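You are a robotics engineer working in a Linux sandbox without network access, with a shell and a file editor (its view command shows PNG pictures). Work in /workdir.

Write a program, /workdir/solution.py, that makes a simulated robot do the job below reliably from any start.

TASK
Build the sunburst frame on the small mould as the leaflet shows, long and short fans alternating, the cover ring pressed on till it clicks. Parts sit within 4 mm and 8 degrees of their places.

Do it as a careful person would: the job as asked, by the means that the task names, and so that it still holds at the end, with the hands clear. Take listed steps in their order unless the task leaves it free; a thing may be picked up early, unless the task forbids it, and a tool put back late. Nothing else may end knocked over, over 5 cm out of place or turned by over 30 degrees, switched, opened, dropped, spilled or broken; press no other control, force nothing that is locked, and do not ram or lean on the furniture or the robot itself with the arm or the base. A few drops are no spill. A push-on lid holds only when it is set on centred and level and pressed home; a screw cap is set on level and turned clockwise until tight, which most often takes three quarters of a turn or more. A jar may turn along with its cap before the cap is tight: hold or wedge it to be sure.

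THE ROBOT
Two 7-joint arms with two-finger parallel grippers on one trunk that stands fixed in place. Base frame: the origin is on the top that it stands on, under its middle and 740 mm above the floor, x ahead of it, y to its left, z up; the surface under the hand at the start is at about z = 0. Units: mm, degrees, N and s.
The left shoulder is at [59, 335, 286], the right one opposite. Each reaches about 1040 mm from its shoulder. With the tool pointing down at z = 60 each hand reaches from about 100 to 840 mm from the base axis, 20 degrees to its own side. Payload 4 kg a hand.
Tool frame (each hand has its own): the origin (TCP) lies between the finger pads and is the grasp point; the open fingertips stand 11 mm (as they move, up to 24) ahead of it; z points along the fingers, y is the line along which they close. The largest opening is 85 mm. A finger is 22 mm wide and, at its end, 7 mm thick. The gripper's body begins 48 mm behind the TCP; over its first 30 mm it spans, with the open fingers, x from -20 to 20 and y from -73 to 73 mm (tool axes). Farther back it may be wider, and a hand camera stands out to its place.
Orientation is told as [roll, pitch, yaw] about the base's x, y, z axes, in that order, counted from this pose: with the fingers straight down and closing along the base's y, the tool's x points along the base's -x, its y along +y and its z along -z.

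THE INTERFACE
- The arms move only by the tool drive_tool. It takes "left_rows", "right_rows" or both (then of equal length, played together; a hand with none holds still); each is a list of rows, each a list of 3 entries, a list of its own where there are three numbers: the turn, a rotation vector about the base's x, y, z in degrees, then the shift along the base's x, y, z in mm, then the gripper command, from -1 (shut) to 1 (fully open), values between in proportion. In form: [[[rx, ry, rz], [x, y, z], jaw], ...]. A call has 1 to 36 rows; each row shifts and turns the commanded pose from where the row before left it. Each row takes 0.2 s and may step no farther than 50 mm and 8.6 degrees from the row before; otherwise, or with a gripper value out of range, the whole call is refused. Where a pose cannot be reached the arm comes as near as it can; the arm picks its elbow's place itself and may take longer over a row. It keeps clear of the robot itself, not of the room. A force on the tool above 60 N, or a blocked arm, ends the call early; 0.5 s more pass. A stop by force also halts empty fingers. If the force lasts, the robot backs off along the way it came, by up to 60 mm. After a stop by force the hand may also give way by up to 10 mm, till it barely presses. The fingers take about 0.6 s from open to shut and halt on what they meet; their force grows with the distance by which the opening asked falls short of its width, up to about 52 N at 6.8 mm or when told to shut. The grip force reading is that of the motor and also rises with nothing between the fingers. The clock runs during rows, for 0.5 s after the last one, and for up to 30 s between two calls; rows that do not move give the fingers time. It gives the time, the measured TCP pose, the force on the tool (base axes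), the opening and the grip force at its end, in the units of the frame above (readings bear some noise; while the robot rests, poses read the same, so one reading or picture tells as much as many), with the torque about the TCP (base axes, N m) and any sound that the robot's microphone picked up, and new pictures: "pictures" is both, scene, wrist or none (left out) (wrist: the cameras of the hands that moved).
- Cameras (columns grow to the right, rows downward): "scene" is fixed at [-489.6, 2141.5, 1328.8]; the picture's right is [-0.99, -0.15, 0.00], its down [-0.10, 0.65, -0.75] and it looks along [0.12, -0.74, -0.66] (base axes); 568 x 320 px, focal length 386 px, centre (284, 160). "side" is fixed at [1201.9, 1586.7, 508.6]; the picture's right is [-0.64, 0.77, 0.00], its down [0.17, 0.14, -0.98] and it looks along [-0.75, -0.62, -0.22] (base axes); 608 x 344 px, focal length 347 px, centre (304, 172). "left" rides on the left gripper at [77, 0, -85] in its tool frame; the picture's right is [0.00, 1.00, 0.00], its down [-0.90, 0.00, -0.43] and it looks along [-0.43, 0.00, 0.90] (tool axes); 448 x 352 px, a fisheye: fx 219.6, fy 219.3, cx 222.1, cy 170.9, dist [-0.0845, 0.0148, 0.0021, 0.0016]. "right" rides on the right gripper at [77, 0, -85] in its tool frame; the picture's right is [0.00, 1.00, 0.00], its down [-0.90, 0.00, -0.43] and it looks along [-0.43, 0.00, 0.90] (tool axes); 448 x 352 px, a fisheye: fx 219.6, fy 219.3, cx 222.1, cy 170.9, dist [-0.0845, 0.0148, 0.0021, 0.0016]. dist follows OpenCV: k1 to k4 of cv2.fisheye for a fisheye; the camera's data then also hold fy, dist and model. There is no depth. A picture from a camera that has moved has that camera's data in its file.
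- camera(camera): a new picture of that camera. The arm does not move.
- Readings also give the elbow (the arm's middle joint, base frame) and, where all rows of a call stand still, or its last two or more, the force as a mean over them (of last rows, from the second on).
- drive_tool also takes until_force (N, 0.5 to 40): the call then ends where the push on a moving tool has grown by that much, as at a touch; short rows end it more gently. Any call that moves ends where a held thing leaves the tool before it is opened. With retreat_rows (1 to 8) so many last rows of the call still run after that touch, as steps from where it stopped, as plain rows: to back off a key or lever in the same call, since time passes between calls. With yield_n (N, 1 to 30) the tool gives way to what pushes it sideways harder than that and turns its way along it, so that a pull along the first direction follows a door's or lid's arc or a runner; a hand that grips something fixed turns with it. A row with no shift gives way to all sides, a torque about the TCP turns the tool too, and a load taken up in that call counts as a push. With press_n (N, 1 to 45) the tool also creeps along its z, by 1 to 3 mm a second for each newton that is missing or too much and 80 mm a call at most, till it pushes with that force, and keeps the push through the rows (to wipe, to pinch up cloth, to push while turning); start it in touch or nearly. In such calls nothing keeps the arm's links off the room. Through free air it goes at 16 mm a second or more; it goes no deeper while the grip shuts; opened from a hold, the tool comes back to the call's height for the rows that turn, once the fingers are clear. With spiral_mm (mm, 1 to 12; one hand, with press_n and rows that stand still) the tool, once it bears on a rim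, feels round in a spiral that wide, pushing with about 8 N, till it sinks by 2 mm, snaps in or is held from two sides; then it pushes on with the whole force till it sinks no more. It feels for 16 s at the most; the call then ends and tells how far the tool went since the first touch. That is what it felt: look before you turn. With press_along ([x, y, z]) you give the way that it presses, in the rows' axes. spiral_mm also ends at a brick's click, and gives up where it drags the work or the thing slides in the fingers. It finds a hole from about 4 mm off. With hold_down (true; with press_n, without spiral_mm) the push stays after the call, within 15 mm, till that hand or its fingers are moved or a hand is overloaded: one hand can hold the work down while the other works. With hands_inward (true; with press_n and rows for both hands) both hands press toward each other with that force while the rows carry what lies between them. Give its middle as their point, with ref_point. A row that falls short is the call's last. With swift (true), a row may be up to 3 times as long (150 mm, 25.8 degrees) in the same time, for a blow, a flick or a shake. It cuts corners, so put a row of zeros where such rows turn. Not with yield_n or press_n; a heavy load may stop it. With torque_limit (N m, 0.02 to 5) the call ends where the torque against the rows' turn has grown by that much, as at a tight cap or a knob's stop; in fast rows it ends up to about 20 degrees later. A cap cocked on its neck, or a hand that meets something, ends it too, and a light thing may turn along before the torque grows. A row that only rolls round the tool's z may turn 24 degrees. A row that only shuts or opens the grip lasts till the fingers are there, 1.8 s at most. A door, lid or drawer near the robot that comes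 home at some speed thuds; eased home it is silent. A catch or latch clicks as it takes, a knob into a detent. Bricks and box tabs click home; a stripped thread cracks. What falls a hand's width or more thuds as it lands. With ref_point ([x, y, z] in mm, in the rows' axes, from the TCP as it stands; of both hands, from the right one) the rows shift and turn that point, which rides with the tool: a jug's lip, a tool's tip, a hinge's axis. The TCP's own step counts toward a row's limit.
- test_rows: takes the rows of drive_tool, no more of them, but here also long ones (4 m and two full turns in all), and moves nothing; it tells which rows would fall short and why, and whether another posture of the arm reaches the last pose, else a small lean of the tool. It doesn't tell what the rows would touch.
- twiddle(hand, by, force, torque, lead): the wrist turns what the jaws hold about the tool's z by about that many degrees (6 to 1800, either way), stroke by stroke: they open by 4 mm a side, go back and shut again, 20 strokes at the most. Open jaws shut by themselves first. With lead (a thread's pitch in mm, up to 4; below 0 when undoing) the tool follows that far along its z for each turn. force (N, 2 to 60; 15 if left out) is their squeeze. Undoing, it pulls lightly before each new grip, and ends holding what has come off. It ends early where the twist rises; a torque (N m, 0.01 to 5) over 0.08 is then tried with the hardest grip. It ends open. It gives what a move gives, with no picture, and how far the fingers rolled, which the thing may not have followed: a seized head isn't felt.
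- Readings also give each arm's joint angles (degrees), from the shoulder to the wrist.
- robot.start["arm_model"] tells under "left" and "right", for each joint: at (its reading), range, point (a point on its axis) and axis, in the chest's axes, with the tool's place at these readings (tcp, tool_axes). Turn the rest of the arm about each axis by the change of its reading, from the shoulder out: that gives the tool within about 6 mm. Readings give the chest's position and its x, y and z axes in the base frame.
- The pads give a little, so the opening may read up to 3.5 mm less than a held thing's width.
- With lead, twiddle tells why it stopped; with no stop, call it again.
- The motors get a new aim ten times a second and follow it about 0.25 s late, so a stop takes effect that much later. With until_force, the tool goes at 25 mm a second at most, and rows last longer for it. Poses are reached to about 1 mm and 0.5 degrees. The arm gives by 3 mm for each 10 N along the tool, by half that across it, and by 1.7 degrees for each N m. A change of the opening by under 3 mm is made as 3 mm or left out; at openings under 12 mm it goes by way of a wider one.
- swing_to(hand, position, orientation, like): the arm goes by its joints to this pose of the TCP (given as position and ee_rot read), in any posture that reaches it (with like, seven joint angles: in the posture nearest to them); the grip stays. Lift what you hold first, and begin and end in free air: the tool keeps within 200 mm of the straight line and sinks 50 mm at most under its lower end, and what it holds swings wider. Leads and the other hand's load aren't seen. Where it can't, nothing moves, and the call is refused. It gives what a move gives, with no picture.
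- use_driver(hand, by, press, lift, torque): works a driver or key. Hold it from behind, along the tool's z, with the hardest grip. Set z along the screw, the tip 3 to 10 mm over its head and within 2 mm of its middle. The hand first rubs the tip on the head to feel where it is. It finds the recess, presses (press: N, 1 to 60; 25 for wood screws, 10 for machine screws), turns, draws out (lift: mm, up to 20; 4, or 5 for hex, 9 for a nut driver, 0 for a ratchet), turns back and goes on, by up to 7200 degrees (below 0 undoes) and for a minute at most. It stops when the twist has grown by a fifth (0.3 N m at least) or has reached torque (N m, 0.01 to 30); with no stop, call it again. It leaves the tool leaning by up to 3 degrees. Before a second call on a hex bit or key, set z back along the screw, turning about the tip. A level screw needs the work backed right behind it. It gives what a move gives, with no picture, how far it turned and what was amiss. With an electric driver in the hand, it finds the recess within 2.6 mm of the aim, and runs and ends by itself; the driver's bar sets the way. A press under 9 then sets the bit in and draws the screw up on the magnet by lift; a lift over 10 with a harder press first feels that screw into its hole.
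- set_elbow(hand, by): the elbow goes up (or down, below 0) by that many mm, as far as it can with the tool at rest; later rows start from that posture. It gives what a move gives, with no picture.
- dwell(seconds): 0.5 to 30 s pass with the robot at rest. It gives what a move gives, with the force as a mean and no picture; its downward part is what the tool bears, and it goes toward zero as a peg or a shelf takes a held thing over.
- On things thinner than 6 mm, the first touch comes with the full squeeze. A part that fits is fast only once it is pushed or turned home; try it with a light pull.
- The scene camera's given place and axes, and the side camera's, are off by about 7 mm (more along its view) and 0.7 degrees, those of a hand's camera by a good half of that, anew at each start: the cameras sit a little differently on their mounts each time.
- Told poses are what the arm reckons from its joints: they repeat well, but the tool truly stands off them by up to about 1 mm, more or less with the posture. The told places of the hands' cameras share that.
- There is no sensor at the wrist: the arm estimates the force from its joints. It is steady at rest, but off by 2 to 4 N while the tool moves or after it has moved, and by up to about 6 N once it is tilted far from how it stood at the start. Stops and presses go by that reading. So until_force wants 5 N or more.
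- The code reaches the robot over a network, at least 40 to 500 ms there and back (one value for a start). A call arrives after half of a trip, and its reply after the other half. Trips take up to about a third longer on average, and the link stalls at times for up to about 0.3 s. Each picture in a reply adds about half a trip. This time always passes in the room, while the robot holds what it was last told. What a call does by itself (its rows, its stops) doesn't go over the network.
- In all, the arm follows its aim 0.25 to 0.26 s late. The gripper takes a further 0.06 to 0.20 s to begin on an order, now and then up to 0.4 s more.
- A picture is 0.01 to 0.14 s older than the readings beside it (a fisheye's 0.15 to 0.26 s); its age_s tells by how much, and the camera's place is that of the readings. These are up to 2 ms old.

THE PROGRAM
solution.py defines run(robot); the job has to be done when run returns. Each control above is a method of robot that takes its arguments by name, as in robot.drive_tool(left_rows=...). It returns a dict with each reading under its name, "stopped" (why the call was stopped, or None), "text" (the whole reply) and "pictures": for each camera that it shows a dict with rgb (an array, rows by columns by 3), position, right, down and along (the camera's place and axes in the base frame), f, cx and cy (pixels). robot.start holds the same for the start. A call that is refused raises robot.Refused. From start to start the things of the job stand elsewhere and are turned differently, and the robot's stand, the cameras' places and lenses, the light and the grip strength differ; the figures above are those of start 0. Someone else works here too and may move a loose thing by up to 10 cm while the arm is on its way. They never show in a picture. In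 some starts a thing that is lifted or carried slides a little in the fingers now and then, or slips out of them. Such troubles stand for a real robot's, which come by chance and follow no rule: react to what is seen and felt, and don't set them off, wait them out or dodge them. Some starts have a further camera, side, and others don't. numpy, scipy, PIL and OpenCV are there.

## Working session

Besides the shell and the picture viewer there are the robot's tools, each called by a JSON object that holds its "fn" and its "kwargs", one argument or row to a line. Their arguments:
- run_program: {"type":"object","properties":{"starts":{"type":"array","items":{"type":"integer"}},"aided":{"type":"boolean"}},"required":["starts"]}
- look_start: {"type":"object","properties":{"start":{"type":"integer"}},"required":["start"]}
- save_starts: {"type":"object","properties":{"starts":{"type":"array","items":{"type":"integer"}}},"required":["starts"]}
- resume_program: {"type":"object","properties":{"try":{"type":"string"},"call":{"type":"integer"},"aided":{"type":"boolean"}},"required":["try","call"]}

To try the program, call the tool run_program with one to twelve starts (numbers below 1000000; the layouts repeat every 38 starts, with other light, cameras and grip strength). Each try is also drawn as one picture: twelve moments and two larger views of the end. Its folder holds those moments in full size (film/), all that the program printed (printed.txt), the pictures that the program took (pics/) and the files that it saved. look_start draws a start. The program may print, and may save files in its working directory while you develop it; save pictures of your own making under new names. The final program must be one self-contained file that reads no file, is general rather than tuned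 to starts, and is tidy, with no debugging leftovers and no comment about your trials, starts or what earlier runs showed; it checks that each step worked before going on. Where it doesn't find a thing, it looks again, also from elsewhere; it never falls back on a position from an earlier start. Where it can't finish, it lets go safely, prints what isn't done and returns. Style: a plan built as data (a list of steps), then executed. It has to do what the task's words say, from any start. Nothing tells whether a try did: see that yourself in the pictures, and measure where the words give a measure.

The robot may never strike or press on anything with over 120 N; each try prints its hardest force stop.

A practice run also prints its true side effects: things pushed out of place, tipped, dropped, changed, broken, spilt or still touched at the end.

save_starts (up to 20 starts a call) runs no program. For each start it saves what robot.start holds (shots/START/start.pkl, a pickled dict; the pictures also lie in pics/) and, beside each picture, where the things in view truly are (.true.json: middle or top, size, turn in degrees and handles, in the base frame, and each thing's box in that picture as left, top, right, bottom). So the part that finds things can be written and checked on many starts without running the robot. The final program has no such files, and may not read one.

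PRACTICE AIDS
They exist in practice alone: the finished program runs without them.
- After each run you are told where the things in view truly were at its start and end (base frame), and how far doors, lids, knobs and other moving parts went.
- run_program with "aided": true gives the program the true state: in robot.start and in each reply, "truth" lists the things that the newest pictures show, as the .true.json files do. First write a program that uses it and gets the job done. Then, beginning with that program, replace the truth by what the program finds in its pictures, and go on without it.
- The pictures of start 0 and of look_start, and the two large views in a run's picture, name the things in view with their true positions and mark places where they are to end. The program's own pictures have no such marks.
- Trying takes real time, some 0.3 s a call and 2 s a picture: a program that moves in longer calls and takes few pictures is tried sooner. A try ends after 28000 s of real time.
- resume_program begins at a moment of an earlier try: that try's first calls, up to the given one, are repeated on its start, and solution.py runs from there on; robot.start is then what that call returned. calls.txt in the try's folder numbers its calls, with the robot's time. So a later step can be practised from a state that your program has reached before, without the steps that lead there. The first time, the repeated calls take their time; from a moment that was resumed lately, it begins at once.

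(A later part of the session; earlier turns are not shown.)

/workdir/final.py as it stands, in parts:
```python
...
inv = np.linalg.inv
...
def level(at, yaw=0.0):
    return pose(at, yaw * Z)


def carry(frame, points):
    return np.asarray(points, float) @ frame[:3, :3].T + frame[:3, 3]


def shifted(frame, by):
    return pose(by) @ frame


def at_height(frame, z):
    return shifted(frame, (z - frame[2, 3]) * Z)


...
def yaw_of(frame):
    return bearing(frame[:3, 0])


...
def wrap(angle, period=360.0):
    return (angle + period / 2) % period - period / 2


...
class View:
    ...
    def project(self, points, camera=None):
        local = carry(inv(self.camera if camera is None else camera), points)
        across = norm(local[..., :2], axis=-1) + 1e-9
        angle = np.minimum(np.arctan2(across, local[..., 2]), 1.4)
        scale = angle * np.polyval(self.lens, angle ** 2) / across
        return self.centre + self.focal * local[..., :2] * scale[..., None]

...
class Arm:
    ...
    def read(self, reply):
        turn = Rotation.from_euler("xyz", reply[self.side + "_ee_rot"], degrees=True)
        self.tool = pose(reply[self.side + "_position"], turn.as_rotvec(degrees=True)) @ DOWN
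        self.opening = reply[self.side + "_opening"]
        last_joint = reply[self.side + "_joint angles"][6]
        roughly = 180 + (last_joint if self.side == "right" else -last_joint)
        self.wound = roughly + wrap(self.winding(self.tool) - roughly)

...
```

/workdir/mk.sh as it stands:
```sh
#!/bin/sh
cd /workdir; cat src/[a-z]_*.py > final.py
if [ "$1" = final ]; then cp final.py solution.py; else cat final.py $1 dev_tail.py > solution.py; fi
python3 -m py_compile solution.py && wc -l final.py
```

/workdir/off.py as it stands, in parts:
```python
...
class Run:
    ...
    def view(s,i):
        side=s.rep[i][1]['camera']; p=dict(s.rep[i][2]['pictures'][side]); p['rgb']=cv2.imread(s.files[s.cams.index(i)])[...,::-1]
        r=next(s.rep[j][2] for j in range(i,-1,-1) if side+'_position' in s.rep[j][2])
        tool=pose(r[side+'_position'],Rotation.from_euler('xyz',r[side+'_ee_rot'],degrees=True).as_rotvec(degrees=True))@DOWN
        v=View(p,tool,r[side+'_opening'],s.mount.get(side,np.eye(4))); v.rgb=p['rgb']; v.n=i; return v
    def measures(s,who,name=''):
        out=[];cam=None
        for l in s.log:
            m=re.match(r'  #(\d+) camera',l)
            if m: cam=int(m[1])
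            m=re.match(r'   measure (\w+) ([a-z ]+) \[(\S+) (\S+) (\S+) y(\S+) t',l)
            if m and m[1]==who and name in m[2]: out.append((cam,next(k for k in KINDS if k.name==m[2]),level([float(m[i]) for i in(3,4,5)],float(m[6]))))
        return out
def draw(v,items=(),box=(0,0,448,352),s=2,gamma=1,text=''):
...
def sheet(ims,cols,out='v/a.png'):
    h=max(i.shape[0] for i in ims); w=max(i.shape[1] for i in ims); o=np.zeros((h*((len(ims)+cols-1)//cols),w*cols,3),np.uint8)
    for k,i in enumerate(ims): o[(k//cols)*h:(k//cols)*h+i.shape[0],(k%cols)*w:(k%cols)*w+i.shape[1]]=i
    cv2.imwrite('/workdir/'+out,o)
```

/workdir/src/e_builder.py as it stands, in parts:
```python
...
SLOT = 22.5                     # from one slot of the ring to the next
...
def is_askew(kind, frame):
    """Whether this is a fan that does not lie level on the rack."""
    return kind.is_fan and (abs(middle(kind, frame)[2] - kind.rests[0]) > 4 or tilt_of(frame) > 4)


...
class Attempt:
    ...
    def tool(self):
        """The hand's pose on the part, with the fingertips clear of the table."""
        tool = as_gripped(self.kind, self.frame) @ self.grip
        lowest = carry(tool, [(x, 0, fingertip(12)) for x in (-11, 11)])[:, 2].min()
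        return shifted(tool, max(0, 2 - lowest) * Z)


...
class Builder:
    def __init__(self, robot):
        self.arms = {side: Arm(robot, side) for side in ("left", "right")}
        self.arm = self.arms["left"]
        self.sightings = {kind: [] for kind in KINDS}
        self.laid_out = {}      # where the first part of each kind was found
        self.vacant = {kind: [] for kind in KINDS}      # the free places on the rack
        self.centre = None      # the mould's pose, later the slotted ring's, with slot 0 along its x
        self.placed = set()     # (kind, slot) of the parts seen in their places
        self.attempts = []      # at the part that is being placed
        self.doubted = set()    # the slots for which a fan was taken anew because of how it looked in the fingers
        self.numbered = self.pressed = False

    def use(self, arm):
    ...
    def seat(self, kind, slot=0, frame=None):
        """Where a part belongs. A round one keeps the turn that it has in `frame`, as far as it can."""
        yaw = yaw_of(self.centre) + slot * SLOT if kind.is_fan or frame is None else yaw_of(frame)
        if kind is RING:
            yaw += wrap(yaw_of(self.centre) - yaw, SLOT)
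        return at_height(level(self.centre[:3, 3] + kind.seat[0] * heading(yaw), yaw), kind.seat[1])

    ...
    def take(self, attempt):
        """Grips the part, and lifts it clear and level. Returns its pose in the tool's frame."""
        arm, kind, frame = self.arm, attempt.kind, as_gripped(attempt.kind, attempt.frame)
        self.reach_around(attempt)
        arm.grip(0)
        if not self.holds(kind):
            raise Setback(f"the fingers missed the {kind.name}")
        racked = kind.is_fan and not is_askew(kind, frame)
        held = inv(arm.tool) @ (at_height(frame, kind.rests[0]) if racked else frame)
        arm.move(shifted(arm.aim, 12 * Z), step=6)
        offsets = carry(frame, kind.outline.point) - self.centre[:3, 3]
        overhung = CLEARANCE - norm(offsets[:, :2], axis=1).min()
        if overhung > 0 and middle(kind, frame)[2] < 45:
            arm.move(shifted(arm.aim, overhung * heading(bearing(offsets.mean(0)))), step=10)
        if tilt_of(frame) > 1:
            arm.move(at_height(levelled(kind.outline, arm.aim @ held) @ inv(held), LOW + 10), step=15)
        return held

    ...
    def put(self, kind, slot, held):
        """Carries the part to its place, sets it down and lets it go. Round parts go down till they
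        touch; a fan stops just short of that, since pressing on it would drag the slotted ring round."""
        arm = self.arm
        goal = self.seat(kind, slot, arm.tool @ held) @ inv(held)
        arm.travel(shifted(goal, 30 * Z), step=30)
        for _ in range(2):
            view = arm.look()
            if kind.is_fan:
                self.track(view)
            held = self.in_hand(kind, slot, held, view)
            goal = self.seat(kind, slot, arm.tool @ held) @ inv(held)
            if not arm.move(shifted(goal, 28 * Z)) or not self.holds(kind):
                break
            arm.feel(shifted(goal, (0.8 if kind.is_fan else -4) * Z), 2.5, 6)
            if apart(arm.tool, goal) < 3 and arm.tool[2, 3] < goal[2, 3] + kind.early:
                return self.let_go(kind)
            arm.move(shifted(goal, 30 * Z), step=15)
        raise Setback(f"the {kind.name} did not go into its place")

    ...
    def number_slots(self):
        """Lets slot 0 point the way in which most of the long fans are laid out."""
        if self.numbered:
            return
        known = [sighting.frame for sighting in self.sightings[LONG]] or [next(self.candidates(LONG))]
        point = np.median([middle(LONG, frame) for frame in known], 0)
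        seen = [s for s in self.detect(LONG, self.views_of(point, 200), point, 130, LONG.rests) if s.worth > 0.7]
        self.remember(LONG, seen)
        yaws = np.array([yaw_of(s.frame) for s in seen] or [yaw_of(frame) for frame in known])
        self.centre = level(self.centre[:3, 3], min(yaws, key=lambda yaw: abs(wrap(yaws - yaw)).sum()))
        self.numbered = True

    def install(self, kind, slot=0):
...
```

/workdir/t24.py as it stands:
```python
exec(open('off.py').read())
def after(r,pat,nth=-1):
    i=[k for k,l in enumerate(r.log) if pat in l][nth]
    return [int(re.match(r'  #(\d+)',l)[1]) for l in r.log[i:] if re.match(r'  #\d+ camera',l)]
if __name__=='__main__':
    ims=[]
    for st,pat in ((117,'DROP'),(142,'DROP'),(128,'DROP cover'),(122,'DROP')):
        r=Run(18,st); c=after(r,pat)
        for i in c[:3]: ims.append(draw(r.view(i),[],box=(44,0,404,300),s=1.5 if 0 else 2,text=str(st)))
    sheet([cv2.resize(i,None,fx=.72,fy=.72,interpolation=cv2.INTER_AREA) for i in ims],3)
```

```bash
cd /workdir && cat > t32.py <<'E'
import re,glob,numpy as np,sys
np.set_printoptions(suppress=True,linewidth=200,precision=2)
R={'long':[],'short':[]}
for d in sorted(glob.glob(f'runs/{int(sys.argv[1]):03d}_*')):
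    part=open(d+'/log.txt').read().split('\ninspect')[-2]
    for l in part.split('\n')[:40]:
        m=re.match(r'   measure sits (long|short) fan .* d \[(.*?)\] \[(.*?)\] sup (.*)',l)
        if m: R[m[1]].append([*map(float,m[2].split()),float(m[3].split()[2])])
for k,h in (('long',55.6),('short',45.5)):
    a=np.array(R[k]); print(k,len(a),a.mean(0),a.std(0))
    for x in (-10,0,9,18,30,h): o=a[:,1]-np.radians(a[:,3])*(h-x); print(' x',x,'sd %.2f'%o.std(),np.percentile(o,[0,5,25,50,75,95,100]))
    print(' radial',np.percentile(a[:,0],[0,5,25,50,75,95,100]))
E
python3 t32.py 19; cat > t33.py <<'E'
exec(open('t24.py').read().split("if __name__")[0])
r=Run(19,162); ims=[]
for pat in ('put short fan 5 ','check short fan 5'):
    i=after(r,pat,0)[0]; v=r.view(i); c=[m for m in r.measures('track') if m[0]==i][0][2]
    u=v.project(carry(c,[[0,0,10]]))[0].astype(int); x0=int(np.clip(u[0]-100,0,248)); y0=int(np.clip(u[1]-80,0,152))
    ims.append(draw(v,[],box=(x0,y0,x0+200,y0+200),s=3,gamma=.8,text=pat))
sheet(ims,2)
E
python3 t33.py; grep -A16 "^put short fan 5 " runs/019_start162/log.txt | cut -c1-170
```

```text
long 96 [ 0.31 -0.16 -1.04 -0.01] [0.88 1.61 0.61 2.07]
 x -10 sd 0.91 [-4.47 -1.58 -0.74 -0.11  0.57  1.    1.61]
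 x 0 sd 0.61 [-3.66 -1.1  -0.45 -0.13  0.26  0.56  1.12]
 x 9 sd 0.43 [-2.94 -0.73 -0.3  -0.12  0.05  0.4   0.68]
 x 18 sd 0.45 [-2.22 -0.72 -0.45 -0.17  0.17  0.59  0.79]
 x 30 sd 0.75 [-1.4  -1.2  -0.85 -0.22  0.49  1.05  1.28]
 x 55.6 sd 1.61 [-2.5  -2.4  -1.82  0.    1.23  2.12  2.5 ]
 radial [-1.5  -1.02 -0.3   0.4   0.9   1.73  2.1 ]
short 96 [ 0.03 -0.22 -0.79 -0.16] [0.84 1.07 0.6  1.46]
 x -10 sd 0.75 [-2.53 -1.36 -0.51  0.01  0.51  0.98  1.5 ]
 x 0 sd 0.61 [-2.15 -1.2  -0.51 -0.01  0.32  0.78  1.02]
 x 9 sd 0.56 [-1.8  -0.98 -0.53 -0.06  0.35  0.68  0.95]
 x 18 sd 0.60 [-1.62 -1.   -0.63 -0.18  0.33  0.73  0.98]
 x 30 sd 0.77 [-1.88 -1.38 -0.81 -0.13  0.41  0.97  1.27]
 x 45.5 sd 1.07 [-2.2  -1.92 -1.23  0.    0.5   1.52  1.7 ]
 radial [-2.3  -1.5  -0.5   0.15  0.7   1.23  1.4 ]
put short fan 5 [37.0 -0.4 13.3 y-180.0 t0.1]
  #261 t444 l n21 [426.8, -46.8, 111.4] [0.1, 0.1, -159.0] Fz 1.7 op 11.6  
  #262 camera {'camera': 'left'}
   measure track slotted ring [504.2 -16.9 57.0 y88.7 t0.0] d [ 0.7 -0.3  0. ] [0.  0.  0.4] sup 0.91
   measure in_hand short fan [460.6 -33.4 97.9 y-159.1 t0.0] d [ 0.6 -0.  -0.1] [-0.2 -0.1 -0. ] sup 0.75
  #263 t445 l n2 [427.0, -46.4, 108.8] [0.1, 0.1, -159.0] Fz -0.1 op 11.6  
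  #264 t448 l n11 until_force=6 [427.4, -46.7, 81.4] [-0.3, -0.1, -158.6] Fz 2.1 op 11.6  
  #265 t449 l n2 [427.4, -46.7, 81.5] [-0.3, -0.1, -158.6] Fz 2.1 op 18.8  
  #266 t451 l n4 [426.9, -47.4, 101.4] [-0.3, -0.1, -158.6] Fz -2.7 op 18.8  
check short fan 5
  #267 t452 l n2 [427.0, -47.1, 126.6] [-0.3, -0.1, -158.6] Fz 0.3 op 18.8  
  #268 t453 l n4 [424.5, -48.0, 162.0] [0.1, 0.1, -158.6] Fz -0.6 op 60.3  
  #269 camera {'camera': 'left'}
   measure track slotted ring [504.2 -18.0 57.0 y86.9 t0.0] d [-1.1 -0.   0. ] [ 0.   0.  -1.9] sup 0.96
   measure sits short fan [461.8 -29.9 67.8 y-157.1 t0.0] d [-1.4  0.  -0.2] [0.  0.  3.6] sup 0.77
find short fan 7
  #270 t457 l n17 [549.4, 396.6, 134.1] [0.2, -0.1, 89.7] Fz 0.7 op 24.4  
```

View /workdir/v/a.png

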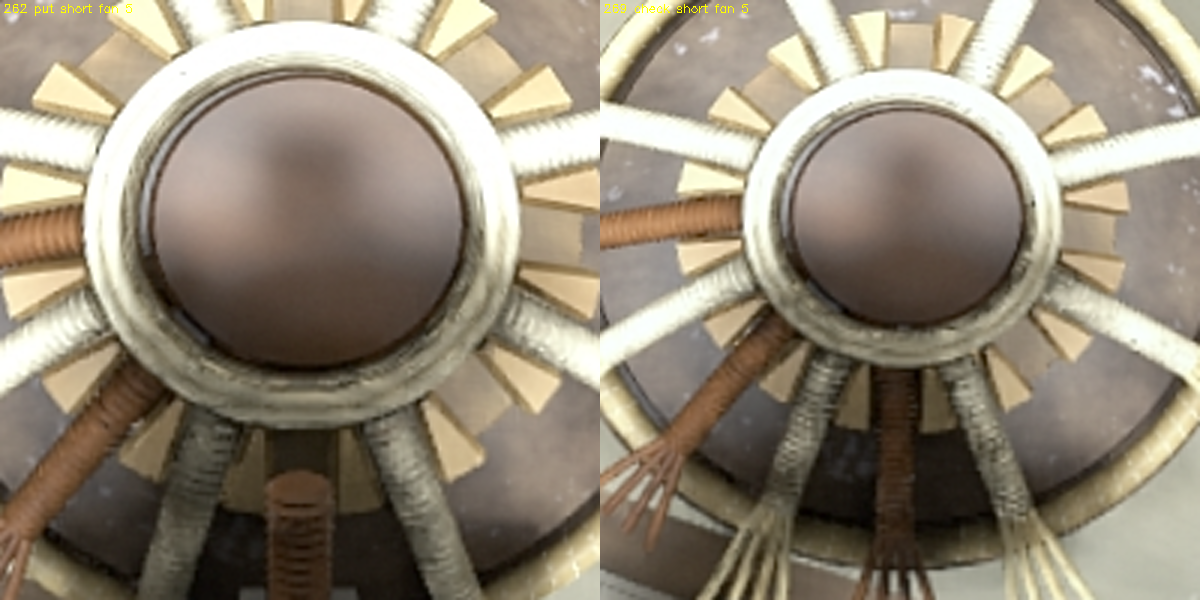

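```bash
cd /workdir && grep -B14 -A22 "setback the fingers did not" runs/019_start156/log.txt | grep -v camera | cut -c1-200; echo; grep -B8 -A3 "setback stopped" runs/019_start155/log.txt | cut -c1-170; for s in 159 162; do grep -E "^(find|survey|take)" runs/019_start$s/log.txt | cut -c1-14 | uniq -c | tr '\n' ';' | cut -c1-300; echo; done
```

```text
   detect short fan 0.88[408.0 413.0 15.4 y-113.3 t8.7]
  #344 t660 l n7 [392.5, 377.4, 61.1] [-0.1, 8.7, -113.3] Fz 0.1 op 19.2  
   measure find short fan [407.9 413.1 15.7 y-113.3 t8.7] d [-0.1 -0.1  0.2] [0. 0. 0.] sup 0.88 0.88 0.84 0.93
take short fan [407.9 413.1 15.7 y-113.3 t8.7] [37.5 0.0 15.2 y180.0 t0.0] 4
  #346 t662 l n2 [392.8, 377.4, 59.8] [-0.1, 8.7, -113.2] Fz -0.4 op 19.2  
  #347 t664 l n9 until_force=8 [393.3, 376.3, 38.5] [0.0, 8.7, -113.3] Fz -0.2 op 19.2 stopped in row 8 (left hand): the force on the tool changed by as much as was asked; the comman 
  #348 t666 l n3 [395.2, 385.9, 60.6] [0.0, 8.7, -113.2] Fz -1.1 op 19.2  
  #349 t668 l n9 until_force=8 [395.6, 385.5, 34.5] [0.0, 8.7, -113.3] Fz -0.5 op 19.2 stopped in row 9 (left hand): the force on the tool changed by as much as was asked; the comman 
  #350 t670 l n3 [398.9, 393.6, 62.5] [0.0, 8.7, -113.2] Fz 0.0 op 19.2  
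  #351 t672 l n9 until_force=8 [399.1, 393.2, 34.4] [0.0, 8.6, -113.2] Fz 0.7 op 19.2 stopped in row 9 (left hand): the force on the tool changed by as much as was asked; the comman 
  #352 t674 l n3 [402.7, 401.1, 64.0] [0.0, 8.7, -113.2] Fz -0.3 op 19.2  
  #353 t676 l n9 until_force=8 [402.3, 400.7, 34.7] [0.0, 8.6, -113.3] Fz -0.8 op 19.2 stopped in row 9 (left hand): the force on the tool changed by as much as was asked; the comman 
  #354 t678 l n6 until_force=10 [382.2, 408.9, 34.8] [0.0, 8.7, -113.2] Fz -0.7 op 19.2  
  ** setback the fingers did not get around the short fan
  !! take Setback('the fingers did not get around the short fan')
  #355 t680 l n2 [382.2, 409.0, 34.7] [-0.1, 8.7, -113.3] Fz -0.7 op 19.2  
  #356 t681 l n4 [382.1, 409.0, 55.0] [-0.1, 8.7, -113.3] Fz -1.3 op 19.2  
comb short fan 15 [379.85454083 403.85297736  38.80832291]
  #357 t685 l n15 [404.3, 453.8, 199.3] [0.2, -0.1, 179.8] Fz -1.6 op 84.8  
  #359 t688 l n6 [404.6, 353.8, 200.2] [0.1, 0.0, -180.0] Fz -0.8 op 84.8  
  #361 t690 l n6 [335.9, 406.0, 199.3] [0.1, 0.0, 180.0] Fz -0.6 op 84.8  
   measure sits short fan [573.7 23.2 68.0 y68.5 t0.0] d [ 0. -0.  0.] [0. 0. 0.] sup 0.00 0.00 0.00
  !! not seated short fan 15
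note_strays short fan [379.85454083 403.85297736  38.80832291]
   detect short fan 0.90[389.4 420.1 3.2 y-102.8 t8.2]
find short fan 15
  #363 t700 l n15 [367.8, 327.5, 117.7] [-0.1, 0.3, -102.9] Fz 1.2 op 24.0  
   detect short fan 0.90[389.9 419.6 5.0 y-103.7 t0.0]
   measure far short fan [389.9 419.6 3.5 y-103.5 t8.5] d [0.3 0.  0.8] [ 0.3 -0.7 -0.6] sup 0.93
  #365 t703 l n5 [310.1, 339.6, 117.9] [-0.1, 0.3, -102.9] Fz -0.3 op 24.0  
  #367 t705 l n6 [426.7, 313.5, 116.8] [-0.2, 0.2, -102.9] Fz 0.3 op 24.0  

   measure find slotted ring [528.7 -291.4 8.7 y-0.0 t0.0] d [ 0.3  0.1 -0.5] [0. 0. 0.] sup 0.95 0.96
take slotted ring [528.7 -291.4 8.7 y-0.0 t0.0] [18.6 -44.8 30.5 y22.5 t0.0] None
  #68 t153 r n2 [548.0, -336.0, 72.4] [0.0, 0.0, -157.4] Fz 0.0 op 48.3  
  #69 t155 r n9 until_force=8 [548.1, -335.8, 38.8] [0.0, 0.0, -157.4] Fz -0.4 op 48.3  
  #70 t157 r n2 [547.9, -335.8, 38.7] [0.0, 0.0, -157.4] Fz 0.3 op 28.3  
  #71 t158 r n4 [547.7, -336.0, 51.1] [0.0, 0.0, -157.4] Fz -1.0 op 28.3  
put slotted ring 0 [-0.6 -48.4 30.0 y22.6 t0.0]
  #72 t160 r n16 [557.4, -219.3, 130.0] [0.2, -0.2, -157.4] Fz -0.4 op 0.0 stopped in row 8 (right hand): the held thing left the tool; the commanded pose is now the meas
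  ** setback stopped in row 8 (right hand): the held thing left the tool; the commanded pose is now the measured one
  !! put Setback('stopped in row 8 (right hand): the held thing left the tool; the commanded pose is now the measured one')
  #73 t162 r n2 [557.4, -219.2, 129.7] [0.1, -0.1, -157.4] Fz -1.4 op 39.9  
  #74 t164 r n4 [557.2, -219.3, 149.8] [0.1, -0.1, -157.4] Fz -0.6 op 39.9  
      1 survey mould (;      1 find hoop 0;      1 take hoop [526;      1 find slotted r;      1 take slotted r;      1 find long fan ;      1 take long fan ;      1 find long fan ;      1 take long fan ;      1 find long fan ;      1 take long fan ;      1 find long fan ;      1 take long fan ;    

      1 survey mould (;      1 find hoop 0;      1 take hoop [476;      1 find slotted r;      1 take slotted r;      1 find long fan ;      1 take long fan ;      1 find long fan ;      1 take long fan ;      1 find long fan ;      1 take long fan ;      1 find long fan ;      1 take long fan ;    
```

```bash
cd /workdir && python3 - <<'E'
p='src/e_builder.py'; s=open(p).read()
def rep(a,b):
    global s
    assert s.count(a)==1,(s.count(a),a)
    s=s.replace(a,b)
rep('''        """The hand's pose on the part, with the fingertips clear of the table."""''','''        """The hand's pose on the part, with the fingertips clear of what it lies on."""''')
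rep("        return shifted(tool, max(0, 2 - lowest) * Z)","        return shifted(tool, max(2 * is_askew(self.kind, self.frame), 2 - lowest) * Z)")
rep("        self.numbered = self.pressed = False\n","        self.pressed = False\n")
rep("        self.placed = set() ","        self.course = None      # the way that slot 0 is meant to point\n        self.placed = set() ")
rep("        if self.numbered:\n","        if self.course is not None:\n")
rep('''        self.centre = level(self.centre[:3, 3], min(yaws, key=lambda yaw: abs(wrap(yaws - yaw)).sum()))
        self.numbered = True
''','''        self.course = min(yaws, key=lambda yaw: abs(wrap(yaws - yaw)).sum())
        self.centre = level(self.centre[:3, 3], self.course)
''')
rep('''        held = inv(arm.tool) @ (at_height(frame, kind.rests[0]) if racked else frame)
''','''        held = inv(arm.tool) @ (at_height(frame, kind.rests[0]) if racked else frame)
        if kind.is_fan:
            held[1, 3] = 0      # the fingers have drawn the stem to their middle
''')
rep('''        """Carries the part to its place, sets it down and lets it go. Round parts go down till they
        touch; a fan stops just short of that, since pressing on it would drag the slotted ring round."""''',
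'''        """Carries the part to its place, sets it down and lets it go. Round parts go down till they touch.
        The loose slotted ring follows a fan that is laid in it: so a fan stops just short of pressing on it,
        and is aimed so that it leads the ring back to its course."""''')
rep('''            goal = self.seat(kind, slot, arm.tool @ held) @ inv(held)
            if not arm.move''','''            lead = np.clip(wrap(self.course - yaw_of(self.centre)), -1, 1)
            goal = self.seat(kind, slot + lead / SLOT, arm.tool @ held) @ inv(held)
            if not arm.move''')
open(p,'w').write(s)
E
./mk.sh; grep -h -m1 "detect long fan" runs/019_start15[23]/log.txt | cut -c1-100; for s in 152 158 163; do grep "detect long fan" runs/019_start$s/log.txt | sed -n 2p | cut -c1-420; done
cat > tr.py <<'E'
# tr.py: deviations from pasted truth lines (stdin)
E
```

```text
1142 final.py
   detect long fan 0.94[627.0 105.6 17.9 y89.5 t0.0] 0.94[543.3 106.5 18.0 y89.1 t0.0] 0.95[585.1 10
   detect long fan 0.96[646.9 165.5 30.6 y89.8 t0.0] 0.95[731.4 165.6 30.2 y89.7 t0.0] 0.96[688.9 16
   detect long fan 0.97[584.0 109.4 21.4 y90.2 t0.0] 0.97[541.7 109.4 21.7 y90.1 t0.0] 0.97[626.4 109.6 21.2 y90.4 t0.0] 0.97[499.9 109.1 21.6 y90.3 t0.0] 0.97[457.9 108.9 22.0 y90.4 t0.0] 0.92[414.9 108.7 21.8 y90.0 t0.0] 0.48[570.7 309.7 15.8 y-88.9 t0.0] 0.49[529.6 303.7 23.7 y-88.4 t0.0] 0.46[529.6 303.8 23.6 y-88.4 t0.0] 0.44[613.4 308.7 20.0 y-88.7 t0.0] 0.59[487.6 306.6 25.6 y-88.1 t0.0] 0.60[442.5 307.1 20.9 
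   detect long fan 0.97[599.7 159.8 21.3 y90.1 t0.0] 0.93[557.4 159.8 21.4 y90.0 t0.0] 0.88[515.1 160.0 21.5 y89.9 t0.0] 0.97[641.7 160.0 21.3 y90.0 t0.0] 0.84[473.3 160.0 21.4 y90.2 t0.0] 0.78[430.9 159.9 22.2 y89.8 t0.0] 0.97[684.2 159.8 20.9 y90.3 t0.0] 0.41[584.3 354.0 22.5 y-81.0 t0.0] 0.43[500.8 355.5 22.2 y-81.4 t0.0] 0.60[457.3 355.9 22.1 y-80.7 t0.0] 0.48[672.4 363.1 7.1 y-88.6 t0.0]
   detect long fan 0.97[598.9 159.7 21.7 y89.9 t0.0] 0.97[556.5 159.8 21.6 y89.6 t0.0] 0.97[513.9 160.0 21.4 y89.4 t0.0] 0.97[640.9 159.6 21.9 y89.9 t0.0] 0.95[471.9 160.1 21.7 y89.5 t0.0] 0.91[429.5 160.4 22.0 y89.2 t0.0] 0.95[683.3 159.6 21.6 y90.1 t0.0] 0.45[499.6 353.3 21.6 y-81.1 t0.0] 0.46[629.6 358.8 19.4 y-89.1 t0.0] 0.63[460.4 357.9 22.4 y-88.4 t0.0] 0.46[671.4 357.9 19.7 y-88.6 t0.0] 0.43[547.4 338.0 22.9 y
```

```bash
cd /workdir && ls runs/019_start152; cat runs/019_start152/printed.txt; head -5 runs/019_start152/calls.txt; ls runs/019_start152/film
```

```text
calls.txt
film
film.png
log.txt
pics
printed.txt
replies.pkl
solution.py
The sunburst frame is built.
1 1.0 s drive_tool
2 6.9 s swing_to
3 7.8 s drive_tool
4 14.5 s swing_to
5 18.7 s drive_tool
00_0s.png
01_34s.png
02_61s.png
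03_96s.png
04_125s.png
05_163s.png
06_205s.png
07_255s.png
08_316s.png
09_439s.png
10_554s.png
11_672s.png
```

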